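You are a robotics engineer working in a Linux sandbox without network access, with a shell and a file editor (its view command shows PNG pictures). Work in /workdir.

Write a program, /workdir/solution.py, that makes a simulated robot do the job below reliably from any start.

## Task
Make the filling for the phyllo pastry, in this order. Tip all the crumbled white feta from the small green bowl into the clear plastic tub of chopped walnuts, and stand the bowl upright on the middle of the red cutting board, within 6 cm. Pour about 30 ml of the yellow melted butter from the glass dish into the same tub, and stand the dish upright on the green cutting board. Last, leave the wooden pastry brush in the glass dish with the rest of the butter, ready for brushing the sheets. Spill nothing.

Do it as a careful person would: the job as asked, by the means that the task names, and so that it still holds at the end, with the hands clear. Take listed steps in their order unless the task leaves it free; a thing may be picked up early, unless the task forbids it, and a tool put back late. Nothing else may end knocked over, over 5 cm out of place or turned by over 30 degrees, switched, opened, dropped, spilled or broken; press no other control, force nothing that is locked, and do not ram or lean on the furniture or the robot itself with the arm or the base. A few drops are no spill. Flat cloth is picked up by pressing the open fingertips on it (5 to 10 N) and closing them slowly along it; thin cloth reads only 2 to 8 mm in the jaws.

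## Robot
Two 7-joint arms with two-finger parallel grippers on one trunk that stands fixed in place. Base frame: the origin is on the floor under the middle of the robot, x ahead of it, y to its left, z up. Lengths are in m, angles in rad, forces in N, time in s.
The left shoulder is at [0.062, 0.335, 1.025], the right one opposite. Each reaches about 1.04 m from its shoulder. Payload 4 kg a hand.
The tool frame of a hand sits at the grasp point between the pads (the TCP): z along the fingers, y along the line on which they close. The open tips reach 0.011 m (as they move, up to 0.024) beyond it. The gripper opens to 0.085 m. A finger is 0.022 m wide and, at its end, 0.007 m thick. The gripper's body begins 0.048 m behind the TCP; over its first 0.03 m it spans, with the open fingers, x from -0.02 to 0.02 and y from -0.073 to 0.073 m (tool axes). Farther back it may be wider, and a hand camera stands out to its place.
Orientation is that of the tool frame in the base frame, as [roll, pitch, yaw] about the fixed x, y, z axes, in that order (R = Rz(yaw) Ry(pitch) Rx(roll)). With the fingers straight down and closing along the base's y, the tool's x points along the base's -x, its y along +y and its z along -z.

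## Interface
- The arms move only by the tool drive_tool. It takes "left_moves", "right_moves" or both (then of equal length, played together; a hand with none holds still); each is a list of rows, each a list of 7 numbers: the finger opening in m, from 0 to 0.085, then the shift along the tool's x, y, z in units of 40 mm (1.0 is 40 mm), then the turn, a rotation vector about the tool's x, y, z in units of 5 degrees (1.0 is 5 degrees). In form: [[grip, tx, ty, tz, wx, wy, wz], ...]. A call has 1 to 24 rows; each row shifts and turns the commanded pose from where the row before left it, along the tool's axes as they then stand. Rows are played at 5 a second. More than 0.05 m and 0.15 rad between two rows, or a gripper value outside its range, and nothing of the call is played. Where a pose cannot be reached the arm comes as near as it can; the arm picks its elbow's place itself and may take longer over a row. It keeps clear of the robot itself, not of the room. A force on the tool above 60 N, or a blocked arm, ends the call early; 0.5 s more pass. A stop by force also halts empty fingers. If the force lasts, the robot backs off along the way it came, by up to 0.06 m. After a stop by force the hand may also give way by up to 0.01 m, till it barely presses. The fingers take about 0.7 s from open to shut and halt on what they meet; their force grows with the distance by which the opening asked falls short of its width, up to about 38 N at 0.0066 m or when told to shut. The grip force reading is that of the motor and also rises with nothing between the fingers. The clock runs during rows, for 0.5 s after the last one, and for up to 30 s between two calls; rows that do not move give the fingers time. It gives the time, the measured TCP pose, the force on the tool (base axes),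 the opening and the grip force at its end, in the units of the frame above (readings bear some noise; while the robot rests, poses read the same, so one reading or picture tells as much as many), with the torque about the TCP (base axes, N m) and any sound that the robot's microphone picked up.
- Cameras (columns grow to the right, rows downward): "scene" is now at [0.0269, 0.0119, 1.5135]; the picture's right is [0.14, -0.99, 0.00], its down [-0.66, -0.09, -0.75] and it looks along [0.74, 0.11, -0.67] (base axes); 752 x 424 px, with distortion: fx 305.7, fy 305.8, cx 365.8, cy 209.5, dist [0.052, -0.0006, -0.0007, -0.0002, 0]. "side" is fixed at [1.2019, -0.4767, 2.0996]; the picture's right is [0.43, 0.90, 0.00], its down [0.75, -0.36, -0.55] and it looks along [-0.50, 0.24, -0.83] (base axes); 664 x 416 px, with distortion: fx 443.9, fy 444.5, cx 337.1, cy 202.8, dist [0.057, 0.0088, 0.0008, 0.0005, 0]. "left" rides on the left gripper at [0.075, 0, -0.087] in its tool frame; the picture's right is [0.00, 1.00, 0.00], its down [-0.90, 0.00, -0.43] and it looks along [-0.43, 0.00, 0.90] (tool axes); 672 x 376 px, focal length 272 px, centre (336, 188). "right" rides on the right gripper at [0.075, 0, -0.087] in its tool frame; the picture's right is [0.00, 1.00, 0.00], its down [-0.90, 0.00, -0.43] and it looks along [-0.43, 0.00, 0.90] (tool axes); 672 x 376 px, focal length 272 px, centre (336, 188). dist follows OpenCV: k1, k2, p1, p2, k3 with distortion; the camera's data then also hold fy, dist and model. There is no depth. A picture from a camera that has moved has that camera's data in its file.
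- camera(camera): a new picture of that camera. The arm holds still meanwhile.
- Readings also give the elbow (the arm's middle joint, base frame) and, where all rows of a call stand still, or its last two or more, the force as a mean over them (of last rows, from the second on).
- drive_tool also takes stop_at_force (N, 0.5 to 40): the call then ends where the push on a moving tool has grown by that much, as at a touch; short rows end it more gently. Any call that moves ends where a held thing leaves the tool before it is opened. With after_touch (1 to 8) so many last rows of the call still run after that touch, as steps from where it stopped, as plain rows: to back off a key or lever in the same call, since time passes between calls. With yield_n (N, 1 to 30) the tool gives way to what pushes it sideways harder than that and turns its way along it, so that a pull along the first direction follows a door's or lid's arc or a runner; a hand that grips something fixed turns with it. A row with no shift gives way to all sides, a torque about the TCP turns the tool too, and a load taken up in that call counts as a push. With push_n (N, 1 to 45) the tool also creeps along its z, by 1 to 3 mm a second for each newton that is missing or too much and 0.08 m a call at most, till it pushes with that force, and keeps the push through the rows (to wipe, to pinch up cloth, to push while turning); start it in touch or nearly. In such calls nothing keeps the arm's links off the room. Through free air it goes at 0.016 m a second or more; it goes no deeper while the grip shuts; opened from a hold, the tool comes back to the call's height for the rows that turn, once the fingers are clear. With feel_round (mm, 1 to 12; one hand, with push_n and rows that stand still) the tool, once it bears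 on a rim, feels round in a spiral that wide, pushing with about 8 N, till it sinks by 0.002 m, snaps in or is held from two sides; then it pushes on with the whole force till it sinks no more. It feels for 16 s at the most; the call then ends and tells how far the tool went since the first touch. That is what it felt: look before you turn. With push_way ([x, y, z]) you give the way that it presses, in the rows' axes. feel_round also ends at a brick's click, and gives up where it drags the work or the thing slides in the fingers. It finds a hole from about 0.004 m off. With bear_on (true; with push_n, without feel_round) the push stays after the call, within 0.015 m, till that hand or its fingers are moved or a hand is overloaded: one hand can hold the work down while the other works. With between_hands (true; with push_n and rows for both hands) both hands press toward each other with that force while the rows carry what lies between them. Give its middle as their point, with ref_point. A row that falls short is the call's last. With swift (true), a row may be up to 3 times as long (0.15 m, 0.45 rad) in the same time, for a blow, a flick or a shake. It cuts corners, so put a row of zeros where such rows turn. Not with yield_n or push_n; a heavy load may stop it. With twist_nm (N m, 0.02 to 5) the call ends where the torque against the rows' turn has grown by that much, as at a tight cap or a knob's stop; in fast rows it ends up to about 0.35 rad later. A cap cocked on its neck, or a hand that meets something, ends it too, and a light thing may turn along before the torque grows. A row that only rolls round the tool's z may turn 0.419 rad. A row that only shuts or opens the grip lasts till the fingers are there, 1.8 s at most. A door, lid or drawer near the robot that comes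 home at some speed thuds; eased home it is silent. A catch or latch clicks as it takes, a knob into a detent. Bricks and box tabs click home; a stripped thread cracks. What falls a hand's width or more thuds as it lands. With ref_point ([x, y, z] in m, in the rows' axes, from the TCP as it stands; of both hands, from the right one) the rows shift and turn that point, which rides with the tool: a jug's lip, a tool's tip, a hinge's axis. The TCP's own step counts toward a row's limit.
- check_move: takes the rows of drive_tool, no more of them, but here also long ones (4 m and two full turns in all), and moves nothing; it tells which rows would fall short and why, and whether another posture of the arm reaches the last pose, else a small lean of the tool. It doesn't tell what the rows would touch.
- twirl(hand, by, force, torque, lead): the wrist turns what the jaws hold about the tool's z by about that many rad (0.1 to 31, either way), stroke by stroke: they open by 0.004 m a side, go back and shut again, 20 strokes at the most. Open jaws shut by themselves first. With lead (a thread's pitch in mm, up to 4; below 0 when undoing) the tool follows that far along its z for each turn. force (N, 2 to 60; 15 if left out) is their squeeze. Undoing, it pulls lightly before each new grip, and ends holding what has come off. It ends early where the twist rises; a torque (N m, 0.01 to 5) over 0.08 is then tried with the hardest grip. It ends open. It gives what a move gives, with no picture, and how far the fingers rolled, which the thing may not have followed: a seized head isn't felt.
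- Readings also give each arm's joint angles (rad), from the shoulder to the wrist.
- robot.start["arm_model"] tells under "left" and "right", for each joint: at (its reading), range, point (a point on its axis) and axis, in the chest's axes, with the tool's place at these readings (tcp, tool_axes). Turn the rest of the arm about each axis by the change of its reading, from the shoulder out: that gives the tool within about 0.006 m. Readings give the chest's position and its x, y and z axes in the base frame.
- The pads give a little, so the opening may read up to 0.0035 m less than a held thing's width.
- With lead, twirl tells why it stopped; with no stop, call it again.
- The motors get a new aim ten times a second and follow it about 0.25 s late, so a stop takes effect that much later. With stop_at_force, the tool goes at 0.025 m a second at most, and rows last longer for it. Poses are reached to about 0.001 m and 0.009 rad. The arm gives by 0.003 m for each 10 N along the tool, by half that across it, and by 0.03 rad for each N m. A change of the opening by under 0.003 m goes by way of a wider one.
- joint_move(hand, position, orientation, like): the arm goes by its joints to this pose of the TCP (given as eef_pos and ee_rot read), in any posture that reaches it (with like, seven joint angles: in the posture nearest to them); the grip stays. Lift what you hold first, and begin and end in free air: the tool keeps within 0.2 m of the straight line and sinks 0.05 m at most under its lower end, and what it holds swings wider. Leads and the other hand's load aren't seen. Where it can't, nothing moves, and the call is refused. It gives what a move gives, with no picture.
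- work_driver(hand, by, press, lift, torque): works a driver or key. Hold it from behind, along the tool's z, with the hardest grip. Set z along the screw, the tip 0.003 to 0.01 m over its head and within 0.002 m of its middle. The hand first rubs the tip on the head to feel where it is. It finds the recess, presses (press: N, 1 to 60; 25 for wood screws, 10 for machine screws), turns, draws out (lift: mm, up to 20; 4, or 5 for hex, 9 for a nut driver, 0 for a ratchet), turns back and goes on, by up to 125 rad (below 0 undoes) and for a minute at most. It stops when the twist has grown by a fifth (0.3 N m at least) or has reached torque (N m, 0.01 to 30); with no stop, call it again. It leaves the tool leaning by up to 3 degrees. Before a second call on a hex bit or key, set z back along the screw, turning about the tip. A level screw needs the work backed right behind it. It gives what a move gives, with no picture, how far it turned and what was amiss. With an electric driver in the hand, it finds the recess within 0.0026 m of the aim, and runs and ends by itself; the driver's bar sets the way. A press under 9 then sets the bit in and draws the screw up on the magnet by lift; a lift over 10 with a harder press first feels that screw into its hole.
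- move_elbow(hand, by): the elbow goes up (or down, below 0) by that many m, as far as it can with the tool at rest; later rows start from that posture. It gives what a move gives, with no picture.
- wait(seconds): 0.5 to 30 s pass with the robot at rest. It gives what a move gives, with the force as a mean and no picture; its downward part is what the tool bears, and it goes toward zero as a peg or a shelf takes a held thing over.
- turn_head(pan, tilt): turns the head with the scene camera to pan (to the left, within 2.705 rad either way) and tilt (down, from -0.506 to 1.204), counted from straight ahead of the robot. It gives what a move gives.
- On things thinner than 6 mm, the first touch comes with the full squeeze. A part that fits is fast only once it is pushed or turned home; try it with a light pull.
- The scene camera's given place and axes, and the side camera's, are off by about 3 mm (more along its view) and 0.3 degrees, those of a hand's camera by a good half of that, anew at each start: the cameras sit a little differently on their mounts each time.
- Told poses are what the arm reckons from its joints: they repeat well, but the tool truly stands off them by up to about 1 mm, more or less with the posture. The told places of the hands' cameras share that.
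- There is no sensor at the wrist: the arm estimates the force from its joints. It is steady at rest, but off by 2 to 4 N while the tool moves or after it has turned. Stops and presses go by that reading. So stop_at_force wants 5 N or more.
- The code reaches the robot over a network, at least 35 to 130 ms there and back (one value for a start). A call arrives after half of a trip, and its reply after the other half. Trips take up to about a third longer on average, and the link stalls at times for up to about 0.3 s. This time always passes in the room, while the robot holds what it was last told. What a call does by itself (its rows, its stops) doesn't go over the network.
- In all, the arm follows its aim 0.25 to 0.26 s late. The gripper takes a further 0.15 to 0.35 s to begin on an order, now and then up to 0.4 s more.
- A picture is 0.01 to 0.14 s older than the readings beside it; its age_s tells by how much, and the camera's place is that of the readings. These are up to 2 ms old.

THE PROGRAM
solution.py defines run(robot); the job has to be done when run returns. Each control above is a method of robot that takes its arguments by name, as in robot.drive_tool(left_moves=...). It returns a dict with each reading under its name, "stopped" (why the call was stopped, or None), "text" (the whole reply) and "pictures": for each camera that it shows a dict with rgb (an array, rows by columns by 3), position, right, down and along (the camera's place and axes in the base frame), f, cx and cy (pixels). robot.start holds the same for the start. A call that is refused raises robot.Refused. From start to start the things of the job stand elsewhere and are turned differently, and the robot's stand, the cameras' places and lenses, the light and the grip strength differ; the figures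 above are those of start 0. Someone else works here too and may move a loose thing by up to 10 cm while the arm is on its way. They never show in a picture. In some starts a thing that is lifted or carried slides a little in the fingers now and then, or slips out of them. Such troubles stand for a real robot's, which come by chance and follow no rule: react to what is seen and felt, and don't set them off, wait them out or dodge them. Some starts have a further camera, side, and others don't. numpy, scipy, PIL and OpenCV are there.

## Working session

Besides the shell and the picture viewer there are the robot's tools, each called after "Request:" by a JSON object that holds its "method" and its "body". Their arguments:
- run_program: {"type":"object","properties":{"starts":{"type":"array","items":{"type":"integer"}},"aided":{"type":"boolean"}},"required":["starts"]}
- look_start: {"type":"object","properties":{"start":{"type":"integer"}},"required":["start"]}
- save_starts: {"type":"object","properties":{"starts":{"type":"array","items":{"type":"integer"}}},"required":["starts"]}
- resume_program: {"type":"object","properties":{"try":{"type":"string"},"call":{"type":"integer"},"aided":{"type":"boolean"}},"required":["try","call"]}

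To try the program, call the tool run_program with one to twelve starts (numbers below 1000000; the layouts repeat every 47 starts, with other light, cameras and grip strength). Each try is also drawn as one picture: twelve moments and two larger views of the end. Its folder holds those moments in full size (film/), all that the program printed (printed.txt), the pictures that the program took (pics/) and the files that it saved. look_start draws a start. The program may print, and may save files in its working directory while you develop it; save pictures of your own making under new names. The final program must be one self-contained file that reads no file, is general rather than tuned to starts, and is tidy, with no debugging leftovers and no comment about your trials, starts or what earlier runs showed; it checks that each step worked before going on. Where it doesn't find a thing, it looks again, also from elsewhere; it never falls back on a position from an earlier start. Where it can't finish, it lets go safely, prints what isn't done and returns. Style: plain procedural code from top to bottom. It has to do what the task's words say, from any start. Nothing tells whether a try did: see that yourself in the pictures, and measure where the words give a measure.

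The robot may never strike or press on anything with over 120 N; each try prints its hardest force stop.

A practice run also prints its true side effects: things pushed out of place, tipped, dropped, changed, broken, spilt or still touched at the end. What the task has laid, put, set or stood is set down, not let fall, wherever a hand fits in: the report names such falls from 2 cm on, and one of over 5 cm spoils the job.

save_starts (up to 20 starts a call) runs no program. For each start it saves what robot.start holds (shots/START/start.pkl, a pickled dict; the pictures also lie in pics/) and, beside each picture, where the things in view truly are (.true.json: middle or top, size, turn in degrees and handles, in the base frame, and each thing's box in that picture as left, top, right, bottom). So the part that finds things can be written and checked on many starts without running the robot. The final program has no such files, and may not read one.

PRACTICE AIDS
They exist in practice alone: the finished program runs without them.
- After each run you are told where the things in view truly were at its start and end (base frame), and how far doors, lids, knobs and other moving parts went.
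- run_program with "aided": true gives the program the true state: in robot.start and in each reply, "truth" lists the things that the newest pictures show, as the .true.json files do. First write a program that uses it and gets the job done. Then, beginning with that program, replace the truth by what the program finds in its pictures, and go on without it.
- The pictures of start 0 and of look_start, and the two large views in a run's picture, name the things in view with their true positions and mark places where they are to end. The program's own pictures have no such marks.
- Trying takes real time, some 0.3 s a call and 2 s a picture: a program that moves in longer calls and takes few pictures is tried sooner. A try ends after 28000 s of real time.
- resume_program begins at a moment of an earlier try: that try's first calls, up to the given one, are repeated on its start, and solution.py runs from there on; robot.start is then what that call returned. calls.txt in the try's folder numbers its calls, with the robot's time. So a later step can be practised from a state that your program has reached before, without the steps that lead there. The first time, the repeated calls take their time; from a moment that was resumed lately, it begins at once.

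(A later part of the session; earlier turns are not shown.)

```bash
cd /workdir; cat src/d_job.py
```

```text
# ---------------------------------------------------------------- finding things

def head_picture(pan):
    now.readings = now.robot.turn_head(pan=float(pan), tilt=0.75)
    return take_picture("scene")


def find_boards():
    for hand in SHOULDER:
        park(hand, unwind=True)
    first = now.readings["head pan, tilt"][0]
    for pan in (0, 0.4, -0.4, 0.9, -0.9):
        picture = head_picture(first + pan)
        for board in (RED, GREEN):
            if board.name not in now.poses:
                recognise_board(picture, board)
        if RED.name in now.poses and GREEN.name in now.poses:
            glimpse(picture, TUB, (where(RED) + where(GREEN)) / 2, 0.36)
            glimpse(picture, BRUSH, where(RED), 0.24)
            return
    raise Setback("the cutting boards were not found")


def look_at(hand, target, distance, slant=0.0):
    """A picture of the target by the hand's camera, from the side by the slant; None if out of reach."""
    yaws, pitches = np.arange(-60, 61, 20) * DEG, np.arange(65, 10, -5) * DEG
    turns = pointing(bearing(target - SHOULDER[hand]) + yaws[:, None], pitches)
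    poses = shifted(target) @ turns @ shifted(-LENS - distance * LENS_AXIS)
    costs = effort(hand, poses) + abs(yaws[:, None] - slant) + abs(pitches - (55 * DEG - 0.6 * abs(slant)))
    for index in cheapest(costs, 1):
        travel(hand, poses[index])
        return take_picture(hand)
    return None


def nearest_hand(point):
    return min(SHOULDER, key=lambda hand: norm(point - SHOULDER[hand]))


def look_closely(hand, thing):
    """Looks for the thing where it was last seen, from up to three sides. Tells whether it is there."""
    for distance, slant in ((0.24, 0), (0.3, 0.7), (0.3, -0.7)):
        near = where(thing)
        picture = look_at(hand, near, distance, slant) or look_at(nearest_hand(near), near, distance, slant)
        if picture and recognise(picture, thing, near, 0.16):
            for neighbour in (TUB, BOWL, DISH):
                if neighbour is not thing:
                    recognise(picture, neighbour, near, 0.2)
            return True
    return False


def find(hand, thing):
    """Finds the thing, with this hand's camera if it can; searches the workplace if it must."""
    if thing.name in now.poses and look_closely(hand, thing):
        return
    middle, leftward = (where(RED) + where(GREEN)) / 2, unit(where(GREEN) - where(RED))
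    back = np.cross(leftward, UP)
    back *= np.sign(back @ middle)
    views = [(hand, middle + 0.25 * back - 0.15 * leftward), ("scene", middle)]
    views += [(None, middle + far * back + left * leftward)
              for far, left in ((0.25, -0.35), (0.25, 0.05), (0, -0.3), (-0.1, 0), (0, 0.3))]
    for camera, target in views:
        if camera == "scene":
            for busy in sorted(now.out):
                park(busy)
            picture = head_picture(bearing(target))
        else:
            picture = look_at(camera or nearest_hand(target), target, 0.42)
        if picture and glimpse(picture, thing, target, 0.48) and look_closely(hand, thing):
            return
    now.poses.pop(thing.name, None)
    raise Setback(f"the {thing.name} was not found")


# ---------------------------------------------------------------- handling the bowl and the dish

def pinch(vessel, side, pitch):
    """The hold on the vessel's wall at its -x side, with the fingers along the rim and pitched down."""
    depth = min(vessel.deepest, 0.053 * np.sin(pitch))
    behind = min(depth / np.tan(pitch), 0.0375 * np.cos(pitch))
    ahead = min(depth * np.tan(pitch), 0.022 * np.sin(pitch))
    chord = vessel.wall - (behind + ahead) ** 2 / (16 * vessel.radius)
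    return (shifted([-chord, 0, 0]) @ pitched(-vessel.lean) @ shifted([0, side * (behind - ahead) / 2, -depth])
            @ pointing(side * np.pi / 2, pitch) @ shifted([0.011, 0, -0.024]))


def backed_off(grips):
    """Where the open fingers are just clear of the rim."""
    return grips @ shifted([0.02, 0, -0.055])


def grip_options(hand, vessel, hold, spots):
    """Tool poses and their costs for the vessel upright at each of the spots, turned every way."""
    grips = shifted(np.reshape(spots, (-1, 1, 3))) @ yawed(all_round(48)) @ hold
    return grips, (effort(hand, grips, vessel) + effort(hand, backed_off(grips), vessel)) / 2


def tipped(vessel, hold, way, tilt):
    """The tool pose with the vessel tilted toward the way, its lip over the tub and its foot just above it."""
    below_lip = ((vessel.outline - [vessel.radius, 0]) @ [np.sin(tilt), -np.cos(tilt)]).max()
    lip = shifted(where(TUB) + UP * (0.02 + below_lip)) @ yawed(way) @ shifted([vessel.lead, 0, 0])
    return lip @ pitched(tilt) @ shifted([-vessel.radius, 0, 0]) @ yawed(-np.sign(hold[1, 2]) * vessel.lip) @ hold


def tipping(vessel, hold, way, start, end, step=8 * DEG):
    return [tipped(vessel, hold, way, tilt) for tilt in np.linspace(start, end, int(abs(end - start) / step) + 2)]


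def pour_options(hand, vessel, hold):
    ways = all_round(36)
    return ways, effort(hand, np.array(tipping(vessel, hold, ways, 0, vessel.full_tilt, 30 * DEG)), vessel).max(0)


def room_at(vessel, spots):
    """How much room is left round the vessel if it stands at each of the spots."""
    gaps = [norm((spots - where(other))[:, :2], axis=1) - other.radius for other in other_vessels(vessel)]
    if BRUSH.name in now.poses:
        gaps.append(gap_to_brush(now.poses[BRUSH.name], spots) - 0.023)
    return np.min([np.ones(len(spots)), *gaps], 0) - vessel.radius


def final_spots(vessel):
    """Where the vessel may end, with a cost that grows away from the middle of its board."""
    if vessel is BOWL:
        offsets = np.vstack([ring(0, 0, 1), ring(0.02, 0, 8), ring(0.038, 0, 12)])
        spots, costs = standing(vessel, where(RED) + offsets), 40 * norm(offsets, axis=1)
    else:
        offsets = square(0.1, 0.05) * [1.1, 0.6, 0]
        spots, costs = standing(vessel, placed(now.poses[GREEN.name], offsets)), 6 * norm(offsets, axis=1)
    return spots, np.where(room_at(vessel, spots) > 0.01, costs, np.inf)


def carry_options(hand, vessel, pitches, spots, spot_costs, pours):
    """The ways in which the hand can pick the vessel up, pour from it and stand it on one of the spots."""
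    options = []
    for (rank, pitch), side in product(enumerate(pitches), (1, -1)):
        hold = pinch(vessel, side, pitch * DEG)
        grips, costs = grip_options(hand, vessel, hold, where(vessel))
        for index in cheapest(costs, 1):
            cost = 0.3 * rank + 0.5 * costs[index]
            cost += (grip_options(hand, vessel, hold, spots)[1].min(1) + spot_costs).min()
            cost += pour_options(hand, vessel, hold)[1].min() if pours else 0
            if np.isfinite(cost):
                options.append(SimpleNamespace(cost=cost, hand=hand, hold=hold, grip=grips[index]))
    return options


def best_of(options):
    """The cheapest option. A change of hands costs extra, and so does a hold like one that led to a dead end."""
    def cost(option):
        dead_ends = sum(hand == option.hand and hold[:3, 2] @ option.hold[:3, 2] > 0.9 for hand, hold in now.dead_ends)
        return option.cost + 0.7 * (option.hand not in now.out) + 3 * dead_ends
    return min(options, key=cost)


def check_hold(hand, vessel):
    """Measures how the vessel sits in the fingers, as it may sag or slide. Gives the picture and if it shows that."""
    picture, tool = take_picture(hand), tool_pose(hand)
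    slides = np.arange(0, 0.022, 0.007)
    guesses = [nudged(vessel, tool @ shifted(UP * slide) @ inv(now.first_hold), [0, 0, 0, 0, 0.03 + 7 * slide])
               for slide in slides]
    poses, strengths = zip(*(fit_rim(picture, vessel, guess, (0.0015, 0.004, 0.004, 0.06, 0.06)) for guess in guesses))
    seen = max(strengths) > 0.22
    if seen:
        now.hold = inv(poses[np.argmax(strengths - 1.5 * slides)]) @ tool
    return picture, seen


def insist_on_hold(hand, vessel):
    """Checks that the vessel sits deep enough in the fingers to pour from it."""
    for _ in range(2):
        seen, wall = check_hold(hand, vessel)[1], [-vessel.radius, 0, 0]
        if seen and placed(inv(now.hold), wall)[2] - placed(inv(now.first_hold), wall)[2] < 0.016:
            return
    raise Setback(f"the {vessel.name} does not sit in the fingers as it should")


def pick_up_vessel(vessel, options):
    """Lifts the vessel a little by the best of the options. Gives the hand that holds it."""
    if not options:
        raise Setback(f"no hand can take the {vessel.name} from where it stands")
    choice = best_of(options)
    hand, planned_at = choice.hand, where(vessel)
    now.opening[hand] = RIM_OPENING
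    travel(hand, backed_off(choice.grip))
    if not recognise(take_picture(hand), vessel, planned_at, 0.16) or norm(where(vessel) - planned_at) > 0.012:
        raise Setback(f"the {vessel.name} is not where it was")
    grip = shifted((where(vessel) - planned_at) * [1, 1, 0]) @ choice.grip
    move(hand, [backed_off(grip), grip], 0.07)
    width = set_fingers(hand, 0.0)
    if not 0.003 < width < 0.015:
        set_fingers(hand, RIM_OPENING)
        move(hand, [backed_off(grip)], 0.07)
        raise Setback(f"the fingers missed the wall of the {vessel.name}")
    now.held, now.hold, now.first_hold, now.holder = vessel, choice.hold, choice.hold, hand
    move(hand, [blend(grip, aloft(hand, grip, vessel, now.hold), 0.2)], 0.03)
    insist_on_hold(hand, vessel)
    return hand


def carry(hand, goals, costs, then=lambda index: [], straight=False):
    """Carries the held thing to the best goal from which the arm can go on. Gives that goal's index."""
    turning = 1 - goals[..., :3, 2] @ tool_pose(hand)[:3, 2]
    for elbow in (0, 0.3, -0.1):
        if elbow:
            now.readings = now.robot.move_elbow(hand=hand, by=elbow)
        for index in cheapest(costs + 0.1 * turning, 20):
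            way = [goals[index]] if straight else route_to(hand, goals[index])
            if in_reach(hand, way + then(index)):
                move(hand, way, *((0.05, 0.2) if straight else (0.13, 0.45) if now.held is DISH else (0.2, 0.65)))
                return index
    now.dead_ends.append((hand, now.first_hold))
    raise Setback(f"the arm cannot take the {now.held.name} where it has to go")


def check_target(hand, target, turns, costs):
    """Carries the held thing to the target vessel and looks past it, as that may have been moved meanwhile.

    The tool is turned as in one of the given poses.
    """
    sight = unit(LENS_AXIS + [0.15, -0.5 if inv(now.hold)[1, 3] > 0 else 0.5, 0.07])
    outline = ring(0.03) * [4.5, 1, 1] if now.held is BRUSH else ring(now.held.radius + 0.005)
    for distance in (0.24, 0.33, 0.27):
        expected = where(target)
        views = shifted(expected - turns[:, :3, 3]) @ turns @ shifted(-LENS - distance * sight)
        carry(hand, views, effort(hand, views, now.held) + np.minimum(costs, 2))
        picture = take_picture(hand) if now.held is BRUSH else check_hold(hand, now.held)[0]
        picture = masked(picture, [placed(tool_pose(hand) @ inv(now.hold), outline)])
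        if not recognise(picture, target, expected, 0.16):
            glimpse(picture, target, expected, 0.16)
        elif norm(where(target) - expected) < 0.03:
            return
    raise Setback(f"the {target.name} is not where it was")


def stand_down(hand, vessel, spots, spot_costs, straight=False):
    """Stands the held vessel on the best of the spots, lets go, and checks that it stands there."""
    grips, costs = grip_options(hand, vessel, now.hold, spots)
    index = carry(hand, raised(grips, 0.03), costs + spot_costs[:, None], lambda at: [grips[at]], straight)
    goal = grips[index] @ inv(now.hold)
    check_hold(hand, vessel)
    grip = goal @ now.hold
    move(hand, [raised(grip, 0.012)], 0.04, 0.2)
    for _ in range(3):
        drive(hand, [raised(grip, -0.01)], 0.012, 0.2, stop_at_force=6)
        if tool_pose(hand)[2, 3] < grip[2, 3] + 0.008:
            break
    set_fingers(hand, RIM_OPENING)
    now.held, now.poses[vessel.name] = None, goal
    move(hand, [backed_off(tool_pose(hand))], 0.08)
    picture = take_picture(hand)
    if not recognise(picture, vessel, goal[:3, 3], 0.04):
        raise Setback(f"the {vessel.name} is not where it was set down")
    return picture


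def tilt_over_tub(hand, vessel, way):
    """Tilts the vessel as far as nothing runs out yet, and checks the hold once more."""
    move(hand, tipping(vessel, now.hold, way, 0, vessel.dry_tilt), 0.1, 0.3)
    insist_on_hold(hand, vessel)


def bring_to_tub(hand, vessel):
    """Brings the held vessel upright over the tub. Gives the way in which it will be tilted."""
    ways, costs = pour_options(hand, vessel, now.hold)
    check_target(hand, TUB, tipped(vessel, now.hold, ways, 0), costs)
    ways, costs = pour_options(hand, vessel, now.hold)
    return ways[carry(hand, tipped(vessel, now.hold, ways, 0), costs,
                      lambda at: tipping(vessel, now.hold, ways[at], 0, vessel.full_tilt, 20 * DEG))]


def tip_feta(hand):
    way = bring_to_tub(hand, BOWL)
    tilt_over_tub(hand, BOWL, way)
    move(hand, tipping(BOWL, now.hold, way, BOWL.dry_tilt, BOWL.full_tilt), 0.1, 0.2)
    now.readings = now.robot.wait(seconds=1)
    now.poured[BOWL.name] = True
    move(hand, raised(np.array(tipping(BOWL, now.hold, way, BOWL.full_tilt, 0)), 0.015), 0.15, 0.6)


def measure_butter(hand):
    """The millilitres in the held dish, once they have come to rest."""
    amounts = []
    for _ in range(7):
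        now.readings = now.robot.wait(seconds=0.5 if amounts else 1)
        picture, seen = check_hold(hand, DISH)
        amount = butter_in(picture, tool_pose(hand) @ inv(now.hold))
        if seen and amount:
            amounts.append(amount)
        if len(amounts) == 3 or len(amounts) == 2 and np.ptp(amounts) < 2:
            return np.median(amounts)
    now.dead_ends.append((hand, now.first_hold))
    raise Setback("the butter's level cannot be seen")


def pour_butter(hand):
    """Pours in rounds: tilts the dish till it holds only what is to stay, then measures it upright."""
    way = bring_to_tub(hand, DISH)
    tilts = np.arange(24, 60, 0.5) * DEG
    holds = np.array([butter_below(0.0023 - DISH.radius * np.sin(tilt), tilt) for tilt in tilts])
    tilt = None
    for _ in range(7):
        left = measure_butter(hand)
        now.butter_at_first = now.butter_at_first or left
        missing = BUTTER_ML - (now.butter_at_first - left)
        if missing < 3.5:
            now.poured[DISH.name] = True
            return
        keep = left - 0.8 * missing if tilt is None else np.interp(tilt, tilts, holds) - min(missing, 20)
        tilt = np.interp(-keep, -holds, tilts)
        tilt_over_tub(hand, DISH, way)
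        move(hand, tipping(DISH, now.hold, way, DISH.dry_tilt, tilt), 0.04, 0.09)
        now.readings = now.robot.wait(seconds=2.5)
        move(hand, tipping(DISH, now.hold, way, tilt, 0), 0.1, 0.25)
    raise Setback("the butter does not run as it should")


def fetch_nearer(vessel, hand):
    """Moves the vessel over the bare counter into the hand's reach, with whichever hand gets at it."""
    start, along = where(vessel), now.poses[GREEN.name][:3, 0]
    forward = np.cross(along, UP) * -np.sign(np.cross(along, UP) @ start)
    spots = standing(vessel, [start + far * forward + aside * along
                              for far in np.arange(0.03, 0.2, 0.02) for aside in (0, 0.04, -0.04, 0.08, -0.08)])
    free = (room_at(vessel, spots) > 0.03) & (room_at(vessel, (start + spots) / 2) > 0.02)
    free &= (margin_on(GREEN, spots) < -0.18) & (abs(margin_on(RED, spots)) > 0.06)
    costs = (4 * norm(spots - start, axis=1) + 10 * abs((spots - start) @ along)
             + 40 * np.maximum(0, norm(spots - SHOULDER[hand], axis=1) - 0.93))
    costs = np.where(free, costs, np.inf)
    options = [option for helper in SHOULDER
               for option in carry_options(helper, vessel, (44, 40, 36, 32, 28, 24), spots, costs, False)]
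    stand_down(pick_up_vessel(vessel, options), vessel, spots, costs, straight=True)


def empty_and_stand(vessel, board, pour):
    """Pours from the vessel, unless that is done, and stands it on its board."""
    pours = not now.poured[vessel.name]
    hand = nearest_hand(where(board))
    if pours:
        find(hand, TUB)
    for _ in range(3):
        find(hand, vessel)
        options = [option for either in SHOULDER
                   for option in carry_options(either, vessel, vessel.pitches, *final_spots(vessel), pours)]
        if options:
            break
        fetch_nearer(vessel, hand)
    hand = pick_up_vessel(vessel, options)
    move(hand, [aloft(hand, tool_pose(hand), vessel, now.hold)], 0.05)
    if pours:
        pour(hand)
    return stand_down(hand, vessel, *final_spots(vessel))


# ---------------------------------------------------------------- handling the brush

def brush_holds():
    """Holds across the handle, leaning along it, with the lowest corner of the pads just above the board."""
    holds, costs = [], []
    for yaw, pitch in product((0, np.pi), np.array([90, 75, 60, 45, 105]) * DEG):
        height = 0.0015 - BRUSH.height + 0.0235 * np.sin(pitch) + 0.011 * abs(np.cos(pitch))
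        holds.append(shifted([BRUSH.grip - 0.012 * np.cos(yaw) * np.cos(pitch), 0, height]) @ pointing(yaw, pitch))
        costs.append(np.cos(pitch) ** 2)
    return np.array(holds), np.array(costs)


def ways_into_dish(rim):
    """Ways of the brush into the dish: down into the middle, then on till its bristles are at the far wall."""
    stages = [shifted([ahead, 0, DISH_FLOOR + above]) @ pitched(slope * DEG) @ shifted([-BRUSH.tip, 0, BRUSH.height])
              for ahead, above, slope in ((0.008, 0.07, 33), (0.012, 0.006, 37), (0.036, 0, 28))]
    return (shifted(rim) @ yawed(all_round(24)))[:, None] @ np.array(stages)


def places_aside():
    """Poses of the brush on the red board, clear of its middle and of the vessels."""
    poses = now.poses[RED.name] @ shifted(square(0.14, 0.028) + UP * BRUSH.height)[:, None] @ yawed(all_round(24))
    poses = poses.reshape(-1, 4, 4)
    ends = poses[:, None, :3, 3] + np.array([[BRUSH.tip], [-BRUSH.tip]]) * poses[:, None, :3, 0]
    return np.array([pose for pose in poses[margin_on(RED, ends).min(1) > 0.015]
                     if gap_to_brush(pose, where(RED)) > 0.105
                     and all(gap_to_brush(pose, where(v)) > v.radius + 0.035 for v in other_vessels(BRUSH))])


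def taking_costs(hand, brushes):
    """The cost of each hold on the brush lying at each of the poses."""
    holds, costs = brush_holds()
    grips = brushes[..., None, :, :] @ holds
    return costs + np.maximum(effort(hand, grips), effort(hand, raised(grips, 0.05)))


def dipping_costs(hand):
    """The cost of laying the brush into the dish with each hold."""
    return effort(hand, ways_into_dish(where(DISH))[:, :, None] @ brush_holds()[0]).max(1).min(0)


def onward_costs(brushes):
    """The cost of taking the brush from each of the poses to the dish, once bowl and dish are on their boards."""
    present = now.poses
    now.poses = {**present, **{vessel.name: shifted(standing(vessel, where(board)))
                               for vessel, board in ((BOWL, RED), (DISH, GREEN)) if not now.poured[vessel.name]}}
    costs = np.min([(taking_costs(hand, brushes) + dipping_costs(hand)).min(-1) for hand in SHOULDER], 0)
    now.poses = present
    return costs


def options_aside():
    places, options = places_aside(), []
    onward = onward_costs(places)
    for hand in SHOULDER:
        costs = taking_costs(hand, now.poses[BRUSH.name]) + taking_costs(hand, places) + onward[:, None]
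        for place, hold in cheapest(costs, 1):
            options.append(SimpleNamespace(
                cost=costs[place, hold], hand=hand, hold=brush_holds()[0][hold], place=places[place]))
    return options


def options_into_dish():
    options = []
    for hand in SHOULDER:
        costs = taking_costs(hand, now.poses[BRUSH.name]) + dipping_costs(hand)
        for hold in cheapest(costs, 1):
            options.append(SimpleNamespace(cost=costs[hold], hand=hand, hold=brush_holds()[0][hold]))
    return options


def pick_up_brush(options):
    """Lifts the brush by the best of the options, and gives that option."""
    if not options:
        raise Setback("no hand can take the brush from where it lies")
    choice = best_of(options)
    hand, hold, planned_at = choice.hand, choice.hold, where(BRUSH)
    now.opening[hand] = HANDLE_OPENING
    travel(hand, raised(now.poses[BRUSH.name] @ hold, 0.05))
    if not recognise(take_picture(hand), BRUSH, planned_at, 0.04) or norm(where(BRUSH) - planned_at) > 0.02:
        raise Setback("the brush is not where it was")
    grip = now.poses[BRUSH.name] @ hold
    move(hand, [raised(grip, 0.03), grip], 0.05)
    if not 0.012 < set_fingers(hand, 0.0) < 0.028:
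        raise Setback("the fingers missed the handle of the brush")
    now.held, now.hold, now.first_hold, now.holder = BRUSH, hold, hold, hand
    move(hand, [raised(grip, 0.05)], 0.06)
    return choice


def lay_brush(hand, ways):
    """Lays the held brush down along the best of the ways, each of three poses, and draws the hand away."""
    grips = ways @ now.hold
    way = ways[carry(hand, grips[:, 0], effort(hand, grips).max(1), lambda at: list(grips[at]))]
    move(hand, way[:2] @ now.hold, 0.07)
    move(hand, way[2:] @ now.hold, 0.03, 0.15)
    set_fingers(hand, HANDLE_OPENING)
    now.held, now.poses[BRUSH.name] = None, way[-1]
    clear = tool_pose(hand) @ shifted([0, 0, -0.045])
    drive(hand, [clear, raised(clear, 0.04)], 0.1, 0.3)


def put_brush_aside():
    choice = pick_up_brush(options_aside())
    lay_brush(choice.hand, np.array([[raised(choice.place, height) for height in (0.04, 0.01, 0.0005)]]))
    find(choice.hand, BRUSH)


def brush_in_dish(hand):
    """Whether the brush is seen to lean in the dish, with its bristles down in the butter."""
    pivot = shifted(where(DISH))
    turns = pivot @ yawed(np.arange(-40, 41, 2) * DEG) @ inv(pivot) @ now.poses[BRUSH.name]
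    poses = (turns[:, None] @ shifted(square(0.018, 0.003))).reshape(-1, 4, 4)
    for slant in (0.7, -0.7, 0):
        picture = look_at(hand, where(DISH), 0.32, slant)
        if picture and brush_likeness(picture, poses, 0.004, BRUSH.ferrule).max() > 0.5:
            return True
    return False


# ---------------------------------------------------------------- the job

def add_feta():
    hand = nearest_hand(where(RED))
    find(hand, BRUSH)
    brush = now.poses[BRUSH.name]
    if gap_to_brush(brush, where(RED)) < BOWL.radius + 0.04 or onward_costs(brush) > 1.3:
        put_brush_aside()
    picture = empty_and_stand(BOWL, RED, tip_feta)
    if feta_in(picture, now.poses[BOWL.name]):
        now.poured[BOWL.name] = False
        raise Setback("feta is left in the bowl")


def add_butter():
    empty_and_stand(DISH, GREEN, pour_butter)


def leave_brush():
    find(nearest_hand(where(DISH)), BRUSH)
    if not options_into_dish():
        put_brush_aside()
    hand = pick_up_brush(options_into_dish()).hand
    costs = effort(hand, ways_into_dish(where(DISH)) @ now.hold).max(1)
    check_target(hand, DISH, yawed(all_round(len(costs))) @ now.hold, costs)
    lay_brush(hand, ways_into_dish(where(DISH)))
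    if not brush_in_dish(hand):
        raise Setback("the brush does not lean in the dish")


def clear_hands():
    for hand in sorted(now.out):
        park(hand)


def let_go():
    """Puts whatever is held back where it was taken from, or else on its board, and opens the fingers."""
    hand, thing = now.holder, now.held
    if thing is BRUSH:
        move(hand, route_to(hand, raised(now.poses[BRUSH.name] @ now.hold, 0.002)), 0.1)
    elif thing:
        pose = tool_pose(hand) @ inv(now.hold)
        level = pose @ turned(unit(np.cross(UP, pose[2, :3])) * tilt_of(pose))
        drive(hand, [aloft(hand, level @ now.hold, thing, now.hold)], 0.05, 0.3)
        spots, costs = final_spots(thing)
        stand_down(hand, thing, np.vstack([where(thing), spots]), np.append(0, costs + 2))
    now.held = None
    for hand in sorted(now.out):
        if now.opening[hand] == 0:
            set_fingers(hand, HANDLE_OPENING)


def attempt(step):
    """Tries a step a few times, each time with empty hands. Tells whether it worked."""
    for _ in range(5):
        try:
            let_go()
            step()
            return True
        except (Setback, now.robot.Refused) as setback:
            print(f"Setback: {setback}")
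    return False


def run(robot):
    vars(now).update(
        robot=robot, readings=robot.start, poses={}, out=set(), opening=dict.fromkeys(SHOULDER, 0.085),
        held=None, hold=None, first_hold=None, holder=None, dead_ends=[],
        poured={BOWL.name: False, DISH.name: False}, butter_at_first=None)
    steps = [(find_boards, "find the cutting boards"),
             (add_feta, "tip the feta into the tub and stand the bowl on the red board"),
             (add_butter, "pour the butter into the tub and stand the dish on the green board"),
             (leave_brush, "leave the brush in the dish")]
    while steps and attempt(steps[0][0]):
        steps.pop(0)
    attempt(clear_hands)
    for _, task in steps:
        print(f"Not done: {task}.")
```

```bash
cd /workdir; ls; ls dev; cat dev/hook.py dev/build.sh dev/ed.py dev/lg.sh dev/sm.sh dev/rp.py
```

```text
__pycache__
dev
pics
runs
shots
solution.py
src
start0
build.sh
cal.pkl
e1.py
e10.py
e11.py
e12.py
e13.py
e2.py
e3.py
e4.py
e5.py
e6.py
e7.py
e8.py
e9.py
ed.py
hook.py
lay.py
lg.sh
lib0.py
lib1.py
m1.png
m2.png
mont.py
o1.txt
p1.py
r1.py
r2.py
r3.py
r4.py
r5.py
r6.py
r7.py
r8.py
rm.py
rp.py
sl.py
sm.sh
sol.py
src_v1
src_v2
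summ.py
t1.py
t10.py
t11.py
t2.py
t3.py
t4.py
t5.py
t6.py
t7.py
t8.py
t9.py
v1.py
vt.py
x1.py
x2.py
x3.py


# ---- development hook
import pickle, builtins, time
np.set_printoptions(precision=3, suppress=True, linewidth=200)
_log = open('log.txt', 'w'); _EV = []; _TR = {}; _N = [0]; _FIX = True
_NAME = {'tub': 'deli tub', 'bowl': 'pinch bowl', 'dish': 'butter dish', 'brush': 'pastry brush'}
def log(*a): builtins.print('%6.1f' % now.readings.get('time_s', 0), *a, file=_log, flush=True)
def print(*a): builtins.print('%.0f' % now.readings['time_s'], *[str(x)[:110] for x in a]); log('PRINT', *a)
class _Spy:
    def __init__(s, r): s.r = r; s.Refused = r.Refused; s.start = r.start
    def __getattr__(s, n):
        def f(**k):
            r = getattr(s.r, n)(**k)
            if n == 'camera': _TR.clear(); _N[0] += 1
            if 'truth' in r: _TR.update({x['name']: x for x in r['truth']})
            if n == 'check_move' and 'every row is in reach' not in r['text']: log('   check', r['text'][:230].replace('\n', ' '))
            if n in ('drive_tool', 'joint_move', 'move_elbow'):
                h = k.get('hand') or ('left' if 'left_moves' in k else 'right'); x = ''
                if now.held and _NAME[now.held.name] in _TR:
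                    t = _TR[_NAME[now.held.name]]
                    R = Rotation.from_euler('xyz', r[h + '_ee_rot']).as_matrix()
                    x = 'IN %s %s tilt %s' % (now.held.name, np.round(R.T @ (np.array(t['centre']) - r[h + '_eef_pos']) * 1000), t['tilt'])
                log('  ', n[:5], h[0], r[h + '_eef_pos'], np.round(r[h + '_joint angles'], 1), 'el %.2f' % r[h + '_elbow'][2], 'F %.0f' % norm(r[h + '_contact_force']), 'w', r[h + '_gripper_width'], r[h + '_finger_force'], x,
                    (r['stopped'] or '')[:90], [k_[:60] + (str(v)[:60] if 'ound' in k_ or 'ear' in k_ else '') for k_, v in r.items() if 'joints allow' not in k_ and not k_.startswith(('left_', 'right_', 'chest', 'head', 'stopped', 'text', 'time', 'truth', 'pictures'))] or '')
            return r
        return f
def _true(thing):
    t = _TR.get(_NAME[thing.name])
    return t and shifted(standing(thing, t['centre'])) @ yawed(t['yaw'] * DEG * (thing is BRUSH))
def _event(**k):
    _EV.append(dict(k, n=_N[0], t=now.readings['time_s'], truth=dict(_TR), poses=dict(now.poses), held=now.held and now.held.name, hold=now.hold, first_hold=now.first_hold, poured=dict(now.poured),
                    readings={k: v for k, v in now.readings.items() if k.startswith(('left_', 'right_'))}))
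    pickle.dump(_EV, open('meta.pkl', 'wb'))
def _wrap_find(f):
    def g(picture, thing, near, reach):
        _event(f=f.__name__, thing=thing.name, near=near, reach=reach)
        before = now.poses.get(thing.name)
        ok = f(picture, thing, near, reach); T = _true(thing); x = ''
        if T is not None:
            at = [BRUSH.grip * (thing is BRUSH), 0, 0]
            err = norm(placed(now.poses[thing.name], at) - placed(T, at)) if ok else 9
            x = 'err %.1f' % (err * 1000) if ok else ''
            due = norm((T[:3, 3] - near)[:2]) < (0.05 if f.__name__ == 'recognise' else reach * 0.8)
            if (ok or due) and err > (0.006 if f.__name__ == 'recognise' else 0.05):
                x += ' WRONG'
                if _FIX: now.poses[thing.name] = T; ok = True
        if ok or x or reach != 0.2: log('SEE', _N[0], f.__name__, thing.name, ok, where(thing) if ok else '', x)
        return ok
    return g
recognise = _wrap_find(recognise); glimpse = _wrap_find(glimpse)
def _wrap(f, show):
    def g(*a):
        _event(f=f.__name__, args=[getattr(x, 'name', x) for x in a if not isinstance(x, dict)])
        r = f(*a); log('SEE', _N[0], f.__name__, show(a, r)); return r
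    return g
def _held(a, r):
    t = _TR.get(_NAME[a[1].name])
    if not r[1]: return 'WEAK'
    r = r, tool_pose(a[0]) @ inv(now.hold)
    return '%s tilt %.1f' % (a[1].name, tilt_of(r[1]) / DEG) + (' true %s err %s' % (t['tilt'], np.round(1000 * (placed(r[1], [0, 0, -0.027]) - t['centre']), 1)) if t else '')
check_hold = _wrap(check_hold, _held)
butter_in = _wrap(butter_in, lambda a, r: '%.1f' % (r or -1)); feta_in = _wrap(feta_in, lambda a, r: r)
brush_in_dish = _wrap(brush_in_dish, lambda a, r: (r, _TR.get('pastry brush', {}).get('tilt')))
measure_butter = _wrap(measure_butter, lambda a, r: '%.1f' % r)
_run = run
def run(robot):
    _run(_Spy(robot)); log('END')
#!/bin/bash
# build.sh [hook...]: joins the parts into dev/sol.py, and with the hooks into solution.py
cd /workdir; cat src/[a-d]_*.py > dev/sol.py; cp dev/sol.py solution.py
for h in "$@"; do cat dev/$h.py >> solution.py; done
python3 -m py_compile solution.py
def sub(f,*pairs):
    f='/workdir/src/'+f; s=open(f).read()
    for a,b in zip(pairs[::2],pairs[1::2]):
        assert s.count(a)==1,(s.count(a),a)
        s=s.replace(a,b)
    open(f,'w').write(s)
def fn(f,name,new):
    import re
    f='/workdir/src/'+f; s=open(f).read()
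    a=s.index('def %s('%name); m=re.search(r'\n\n\n',s[a:]); b=a+m.end() if m else len(s)
    open(f,'w').write(s[:a]+(new.strip('\n')+('\n\n\n' if m else '\n') if new else '')+s[b:])
#!/bin/bash
awk -v a=$2 -v b=$3 '$1>=a && $1<=b' /workdir/runs/$1/log.txt | sed 's/\["[a-z]* joints allow[^"]*"\]//; s/  */ /g' | cut -c1-${4:-170}
#!/bin/bash
cd /workdir; grep -H 'WRONG\|WEAK\|move_' runs/$1*/log.txt | sed 's/runs.0.._//; s/.log.txt//' | cut -c1-120
for s in runs/$1*; do echo ${s#*_} $(grep 'butter_in' $s/log.txt | awk '{printf "%.0f ", $5}') '=>' $(grep measure_butter $s/log.txt | awk 'NR==1{a=$5} NR>1{printf "%.0f ", a-$5}') 'checks' $(grep -c ' check ' $s/log.txt) 'maxF' $(grep -o ' F [0-9]*' $s/log.txt | sort -k2 -n | tail -1); done
import pickle,glob,os,sys,json
import sol
from sol import *
from vt import load,mont
np.set_printoptions(precision=1,suppress=True,linewidth=200)
TH={t.name:t for t in (TUB,BOWL,DISH,BRUSH)}
NAME={'tub':'deli tub','bowl':'pinch bowl','dish':'butter dish','brush':'pastry brush'}
def events(pats):
    for pat in pats:
      for run in sorted(glob.glob('/workdir/runs/%s'%pat)):
        if not os.path.exists(run+'/meta.pkl'): continue
        fs=[f for f in sorted(glob.glob(run+'/pics/*.png')) if not os.path.basename(f).startswith('000')]
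        for e in pickle.load(open(run+'/meta.pkl','rb')):
            i=e['n']-1+(e['f'] in('check_hold','brush_in_dish','check_brush_hold'))
            if i>=len(fs): continue
            e['file']=fs[i]; e['run']=os.path.basename(run); e['cam']=fs[i].split('_')[-1][:-4]; e['id']='%s:%d'%(e['run'].replace('_start','s').lstrip('0'),i+1)
            yield e
class Fake:
    def __init__(s,f): s.f=f
    def camera(s,camera): return {'pictures':{camera:load(s.f)}}
def restore(e):
    vars(now).update(robot=Fake(e['file']),readings=e['readings'],poses=dict(e['poses']),held=TH.get(e['held']),hold=e['hold'],first_hold=e.get('first_hold'),poured=e['poured'],holder=e['cam'],out=set())
    return take_picture(e['cam'])
def true(e,name):
    t=e['truth'].get(NAME[name]); th=TH[name]
    return t and shifted(standing(th,t['centre']))@yawed(t['yaw']*DEG*(th is BRUSH))
def draw(im,p,P,col):
    for u in project(p,P):
        if abs(u).max()<3000: cv2.circle(im,tuple(np.round(u).astype(int)),1,col,-1)
def shape(th): return ring(th.radius,0,40) if th is not BRUSH else np.linspace(-.115,.115,20)[:,None]*[1,0,0]
def bgr(p): return p['rgb'][...,::-1].copy()
```

```bash
cd /workdir/dev; cat r8.py r1.py r6.py vt.py; nproc; ls ../runs | tr '\n' ' '
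```

```text
import os; os.environ['OMP_NUM_THREADS']=os.environ['OPENBLAS_NUM_THREADS']='1'
from rp import *
from r5 import cache
import collections,time,multiprocessing as mp
cv2.setNumThreads(1)
def dishes(pats):
    """events over the tub, with a state number that rises after each tilt"""
    E=[];st=collections.Counter()
    for e in cache(pats):
        if e['args'][1]!='dish' or 'tub' not in e['poses']: continue
        t=e['truth']['butter dish']
        if norm((np.array(t['centre'])-e['poses']['tub'][:3,3])[:2])>0.08: continue
        e['state']=st[e['run']]; e['dry']=t['tilt']>14; st[e['run']]+=e['dry'] and not e.get('sham'); E.append(e)
    return E
def fit(p,tool,H):
    sl=np.arange(0,0.022,0.007)
    f=[fit_rim(p,DISH,nudged(DISH,tool@shifted([0,0,s])@inv(H),[0,0,0,0,0.03+7*s]),(0.0015,0.004,0.004,0.06,0.06),-0.034) for s in sl]
    return f[np.argmax([x.strength for x in f]-1.5*sl)]
def one(e):
    p=restore(e); t=e['truth']['butter dish']; f=FIT[0](p,tool_pose(e['cam']),e['first_hold']); T=f.pose
    err=1000*(placed(T,[0,0,-0.026])-t['centre'])@np.column_stack([p['right'],p['down'],p['along']])
    return [*err,tilt_of(T)/DEG-t['tilt'],f.strength,butter_below(f.level*T[2,2],tilt_of(T)),e['state'],e['dry']],f
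FIT=[fit]
def evaluate(E,show=False):
    with mp.Pool(2) as pool: out=pool.map(one,E)
    A=np.array([o[0] for o in out]); runs=np.array([e['run'] for e in E]); D=[];rep=[];dd=[];first=[];off=[]
    for r in dict.fromkeys(runs):
        a=A[runs==r]; D+=list(a[:,:4]-np.median(a[:,:4],0)); d=[]
        for s in set(a[:,6]):
            u=a[(a[:,6]==s)&(a[:,7]==0),5]; w=a[(a[:,6]==s)&(a[:,7]==1),5]
            if len(u)>1: rep.append(np.ptp(u))
            if len(u) and len(w): d.append(w.mean()-np.median(u))
        if len(d)>1: dd+=list(np.diff(d))
        off+=d
        if show: print(r[1:].replace('_start','s'),' '.join(('[%.0f]' if x[7] else '%.0f')%x[5] for x in a),end=' | ')
    D=np.array(D); rms=lambda x: np.sqrt(np.mean(np.square(x),0))
    print('\n'*show+'rel',rms(D),abs(D).max(0),'s',(100*np.percentile(A[:,4],[0,50])).round(),'repeat %.1f %.1f'%(rms(rep),max(rep)),'dry-up %.1f+-%.1f'%(np.mean(off),np.std(off)),'dV diff %.1f %.1f'%(rms(dd),abs(np.array(dd)).max()))
    return out
if __name__=='__main__':
    E=dishes(sys.argv[1:]); print(len(E)); t=time.time(); out=evaluate(E,True); print(time.time()-t)
    for k in (dict(e=2,s=2.5,n=12),dict(w=0.005),dict(e=1,s=3.5)):
        vars(sol.P).update(k); print(k); evaluate(E)
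from rp import *
import collections
which=sys.argv[1].split(','); ims=[];lab=[]; St=collections.defaultdict(list)
_bm,_fr=sol.best_match,sol.fit_rim; got={}
def bm(*a): got['m']=_bm(*a); return got['m']
def fr(*a): got['r']=_fr(*a); return got['r']
sol.best_match,sol.fit_rim=bm,fr
for e in events(sys.argv[2:]):
    if e['f'] not in('recognise','glimpse') or e['thing'] not in which: continue
    p=restore(e); th=TH[e['thing']]; got.clear()
    if e['held']: p=masked(p,[placed(tool_pose(e['cam'])@inv(now.hold),ring(0.03) * [4.5, 1, 1] if now.held is BRUSH else ring(now.held.radius + 0.005))])
    ok=getattr(sol,e['f'])(p,th,e['near'],e['reach']); T=true(e,th.name); at=[BRUSH.grip*(th is BRUSH),0,0]
    pose=got.get('r',got['m'])[0]
    err=1000*norm((placed(pose,at)-placed(T,at))[:2]) if T is not None else 999
    e0=1000*norm((placed(got['m'][0],at)-placed(T,at))[:2]) if T is not None else 999
    d=norm(p['position']-pose[:3,3])
    kind=e['f'][0]+('-held'+e['held'] if e['held'] else '-neigh' if e['reach']==0.2 else '-scene' if e['cam']=='scene' else '-near' if d<0.2 else '')
    sc,st=got['m'][1],got.get('r',(0,0))[1]
    St[th.name,kind,e0<40].append((err,e0,100*sc,100*st,100*ok))
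    if (ok and err>(5.5 if kind[0]=='r' and 'neigh' not in kind else 30)) or (not ok and 'neigh' not in kind):
        im=bgr(p); draw(im,p,placed(pose,shape(th)),(255,0,255))
        if T is not None: draw(im,p,placed(T,shape(th)),(255,255,0))
        u=project(p,(T if T is not None else pose)[:3,3]); ims.append(cv2.getRectSubPix(im,(300,260),(float(np.clip(u[0],150,520)),float(np.clip(u[1],130,246))))); lab.append('%s %s e%.0f %.2f %.2f'%(e['id'],kind,err,sc,st))
for k in sorted(St):
    v=np.array(St[k]); print(*k,len(v),'err',np.percentile(v[:,0],[50,100]),'coarse',np.percentile(v[:,1],[50,100]),'like',np.percentile(v[:,2],[0,50,100]).round(),'rim',np.percentile(v[:,3],[0,50,100]).round(),'ok %.0f%%'%v[:,4].mean())
if ims: mont(ims[:20],'m1.png',5,1,lab[:20])
print(len(ims),'bad')
from rp import *
ims=[];lab=[];done=set()
for e in events(sys.argv[1:]):
    if e['poured']['dish'] and e['f']=='recognise' and e['thing']=='bowl' and e['reach']!=0.04 and e['run'] not in done:
        done.add(e['run']); p=restore(e); im=bgr(p); u=project(p,where(BOWL)-0.02*UP); ims.append(cv2.getRectSubPix(im,(170,170),(float(u[0]),float(u[1])))); lab.append(e['id'])
mont(ims,'m1.png',8,1,lab)
import json,cv2,numpy as np,sys
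sys.path.insert(0,'/workdir/dev')
from mont import mont
np.set_printoptions(precision=4, suppress=True, linewidth=160)
def load(f):
    f=f.replace('.png','')
    p={k:(np.array(v) if isinstance(v,list) else v) for k,v in json.load(open(f+'.json')).items()}
    p['rgb']=cv2.imread(f+'.png')[...,::-1].copy()
    return p
def project(p,X):
    d=np.asarray(X,float)-p['position']
    z=d@p['along']; x=d@p['right']/z; y=d@p['down']/z
    if 'dist' in p:
        k1,k2,p1,p2,k3=p['dist']; r2=x*x+y*y; g=1+r2*(k1+r2*(k2+r2*k3))
        x,y=x*g+2*p1*x*y+p2*(r2+2*x*x),y*g+p1*(r2+2*y*y)+2*p2*x*y
    return np.stack([p['cx']+p['f']*x,p['cy']+p.get('fy',p['f'])*y],-1)
def sample(p,X,off=0.5):
    uv=(project(p,X)-off).astype(np.float32)
    return cv2.remap(p['rgb'],uv[...,0],uv[...,1],cv2.INTER_CUBIC)
2
003_start3 004_start0 005_start0 006_start0 007_start0 008_start3 009_start0 009_start11 009_start14 009_start2 009_start4 009_start7 010_start16 010_start22 010_start3 011_start3 012_start3 013_start3 014_start0 014_start1 014_start10 014_start15 014_start20 014_start8 015_start0 016_start0 017_start0 017_start11 017_start2 017_start3 017_start34 017_start4 017_start5 017_start6 017_start7 017_start9 018_start0 018_start6 018_start7 019_start7 020_start12 020_start13 020_start14 020_start16 020_start17 020_start18 020_start19 020_start21 020_start22 020_start23 020_start24 020_start5 
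```

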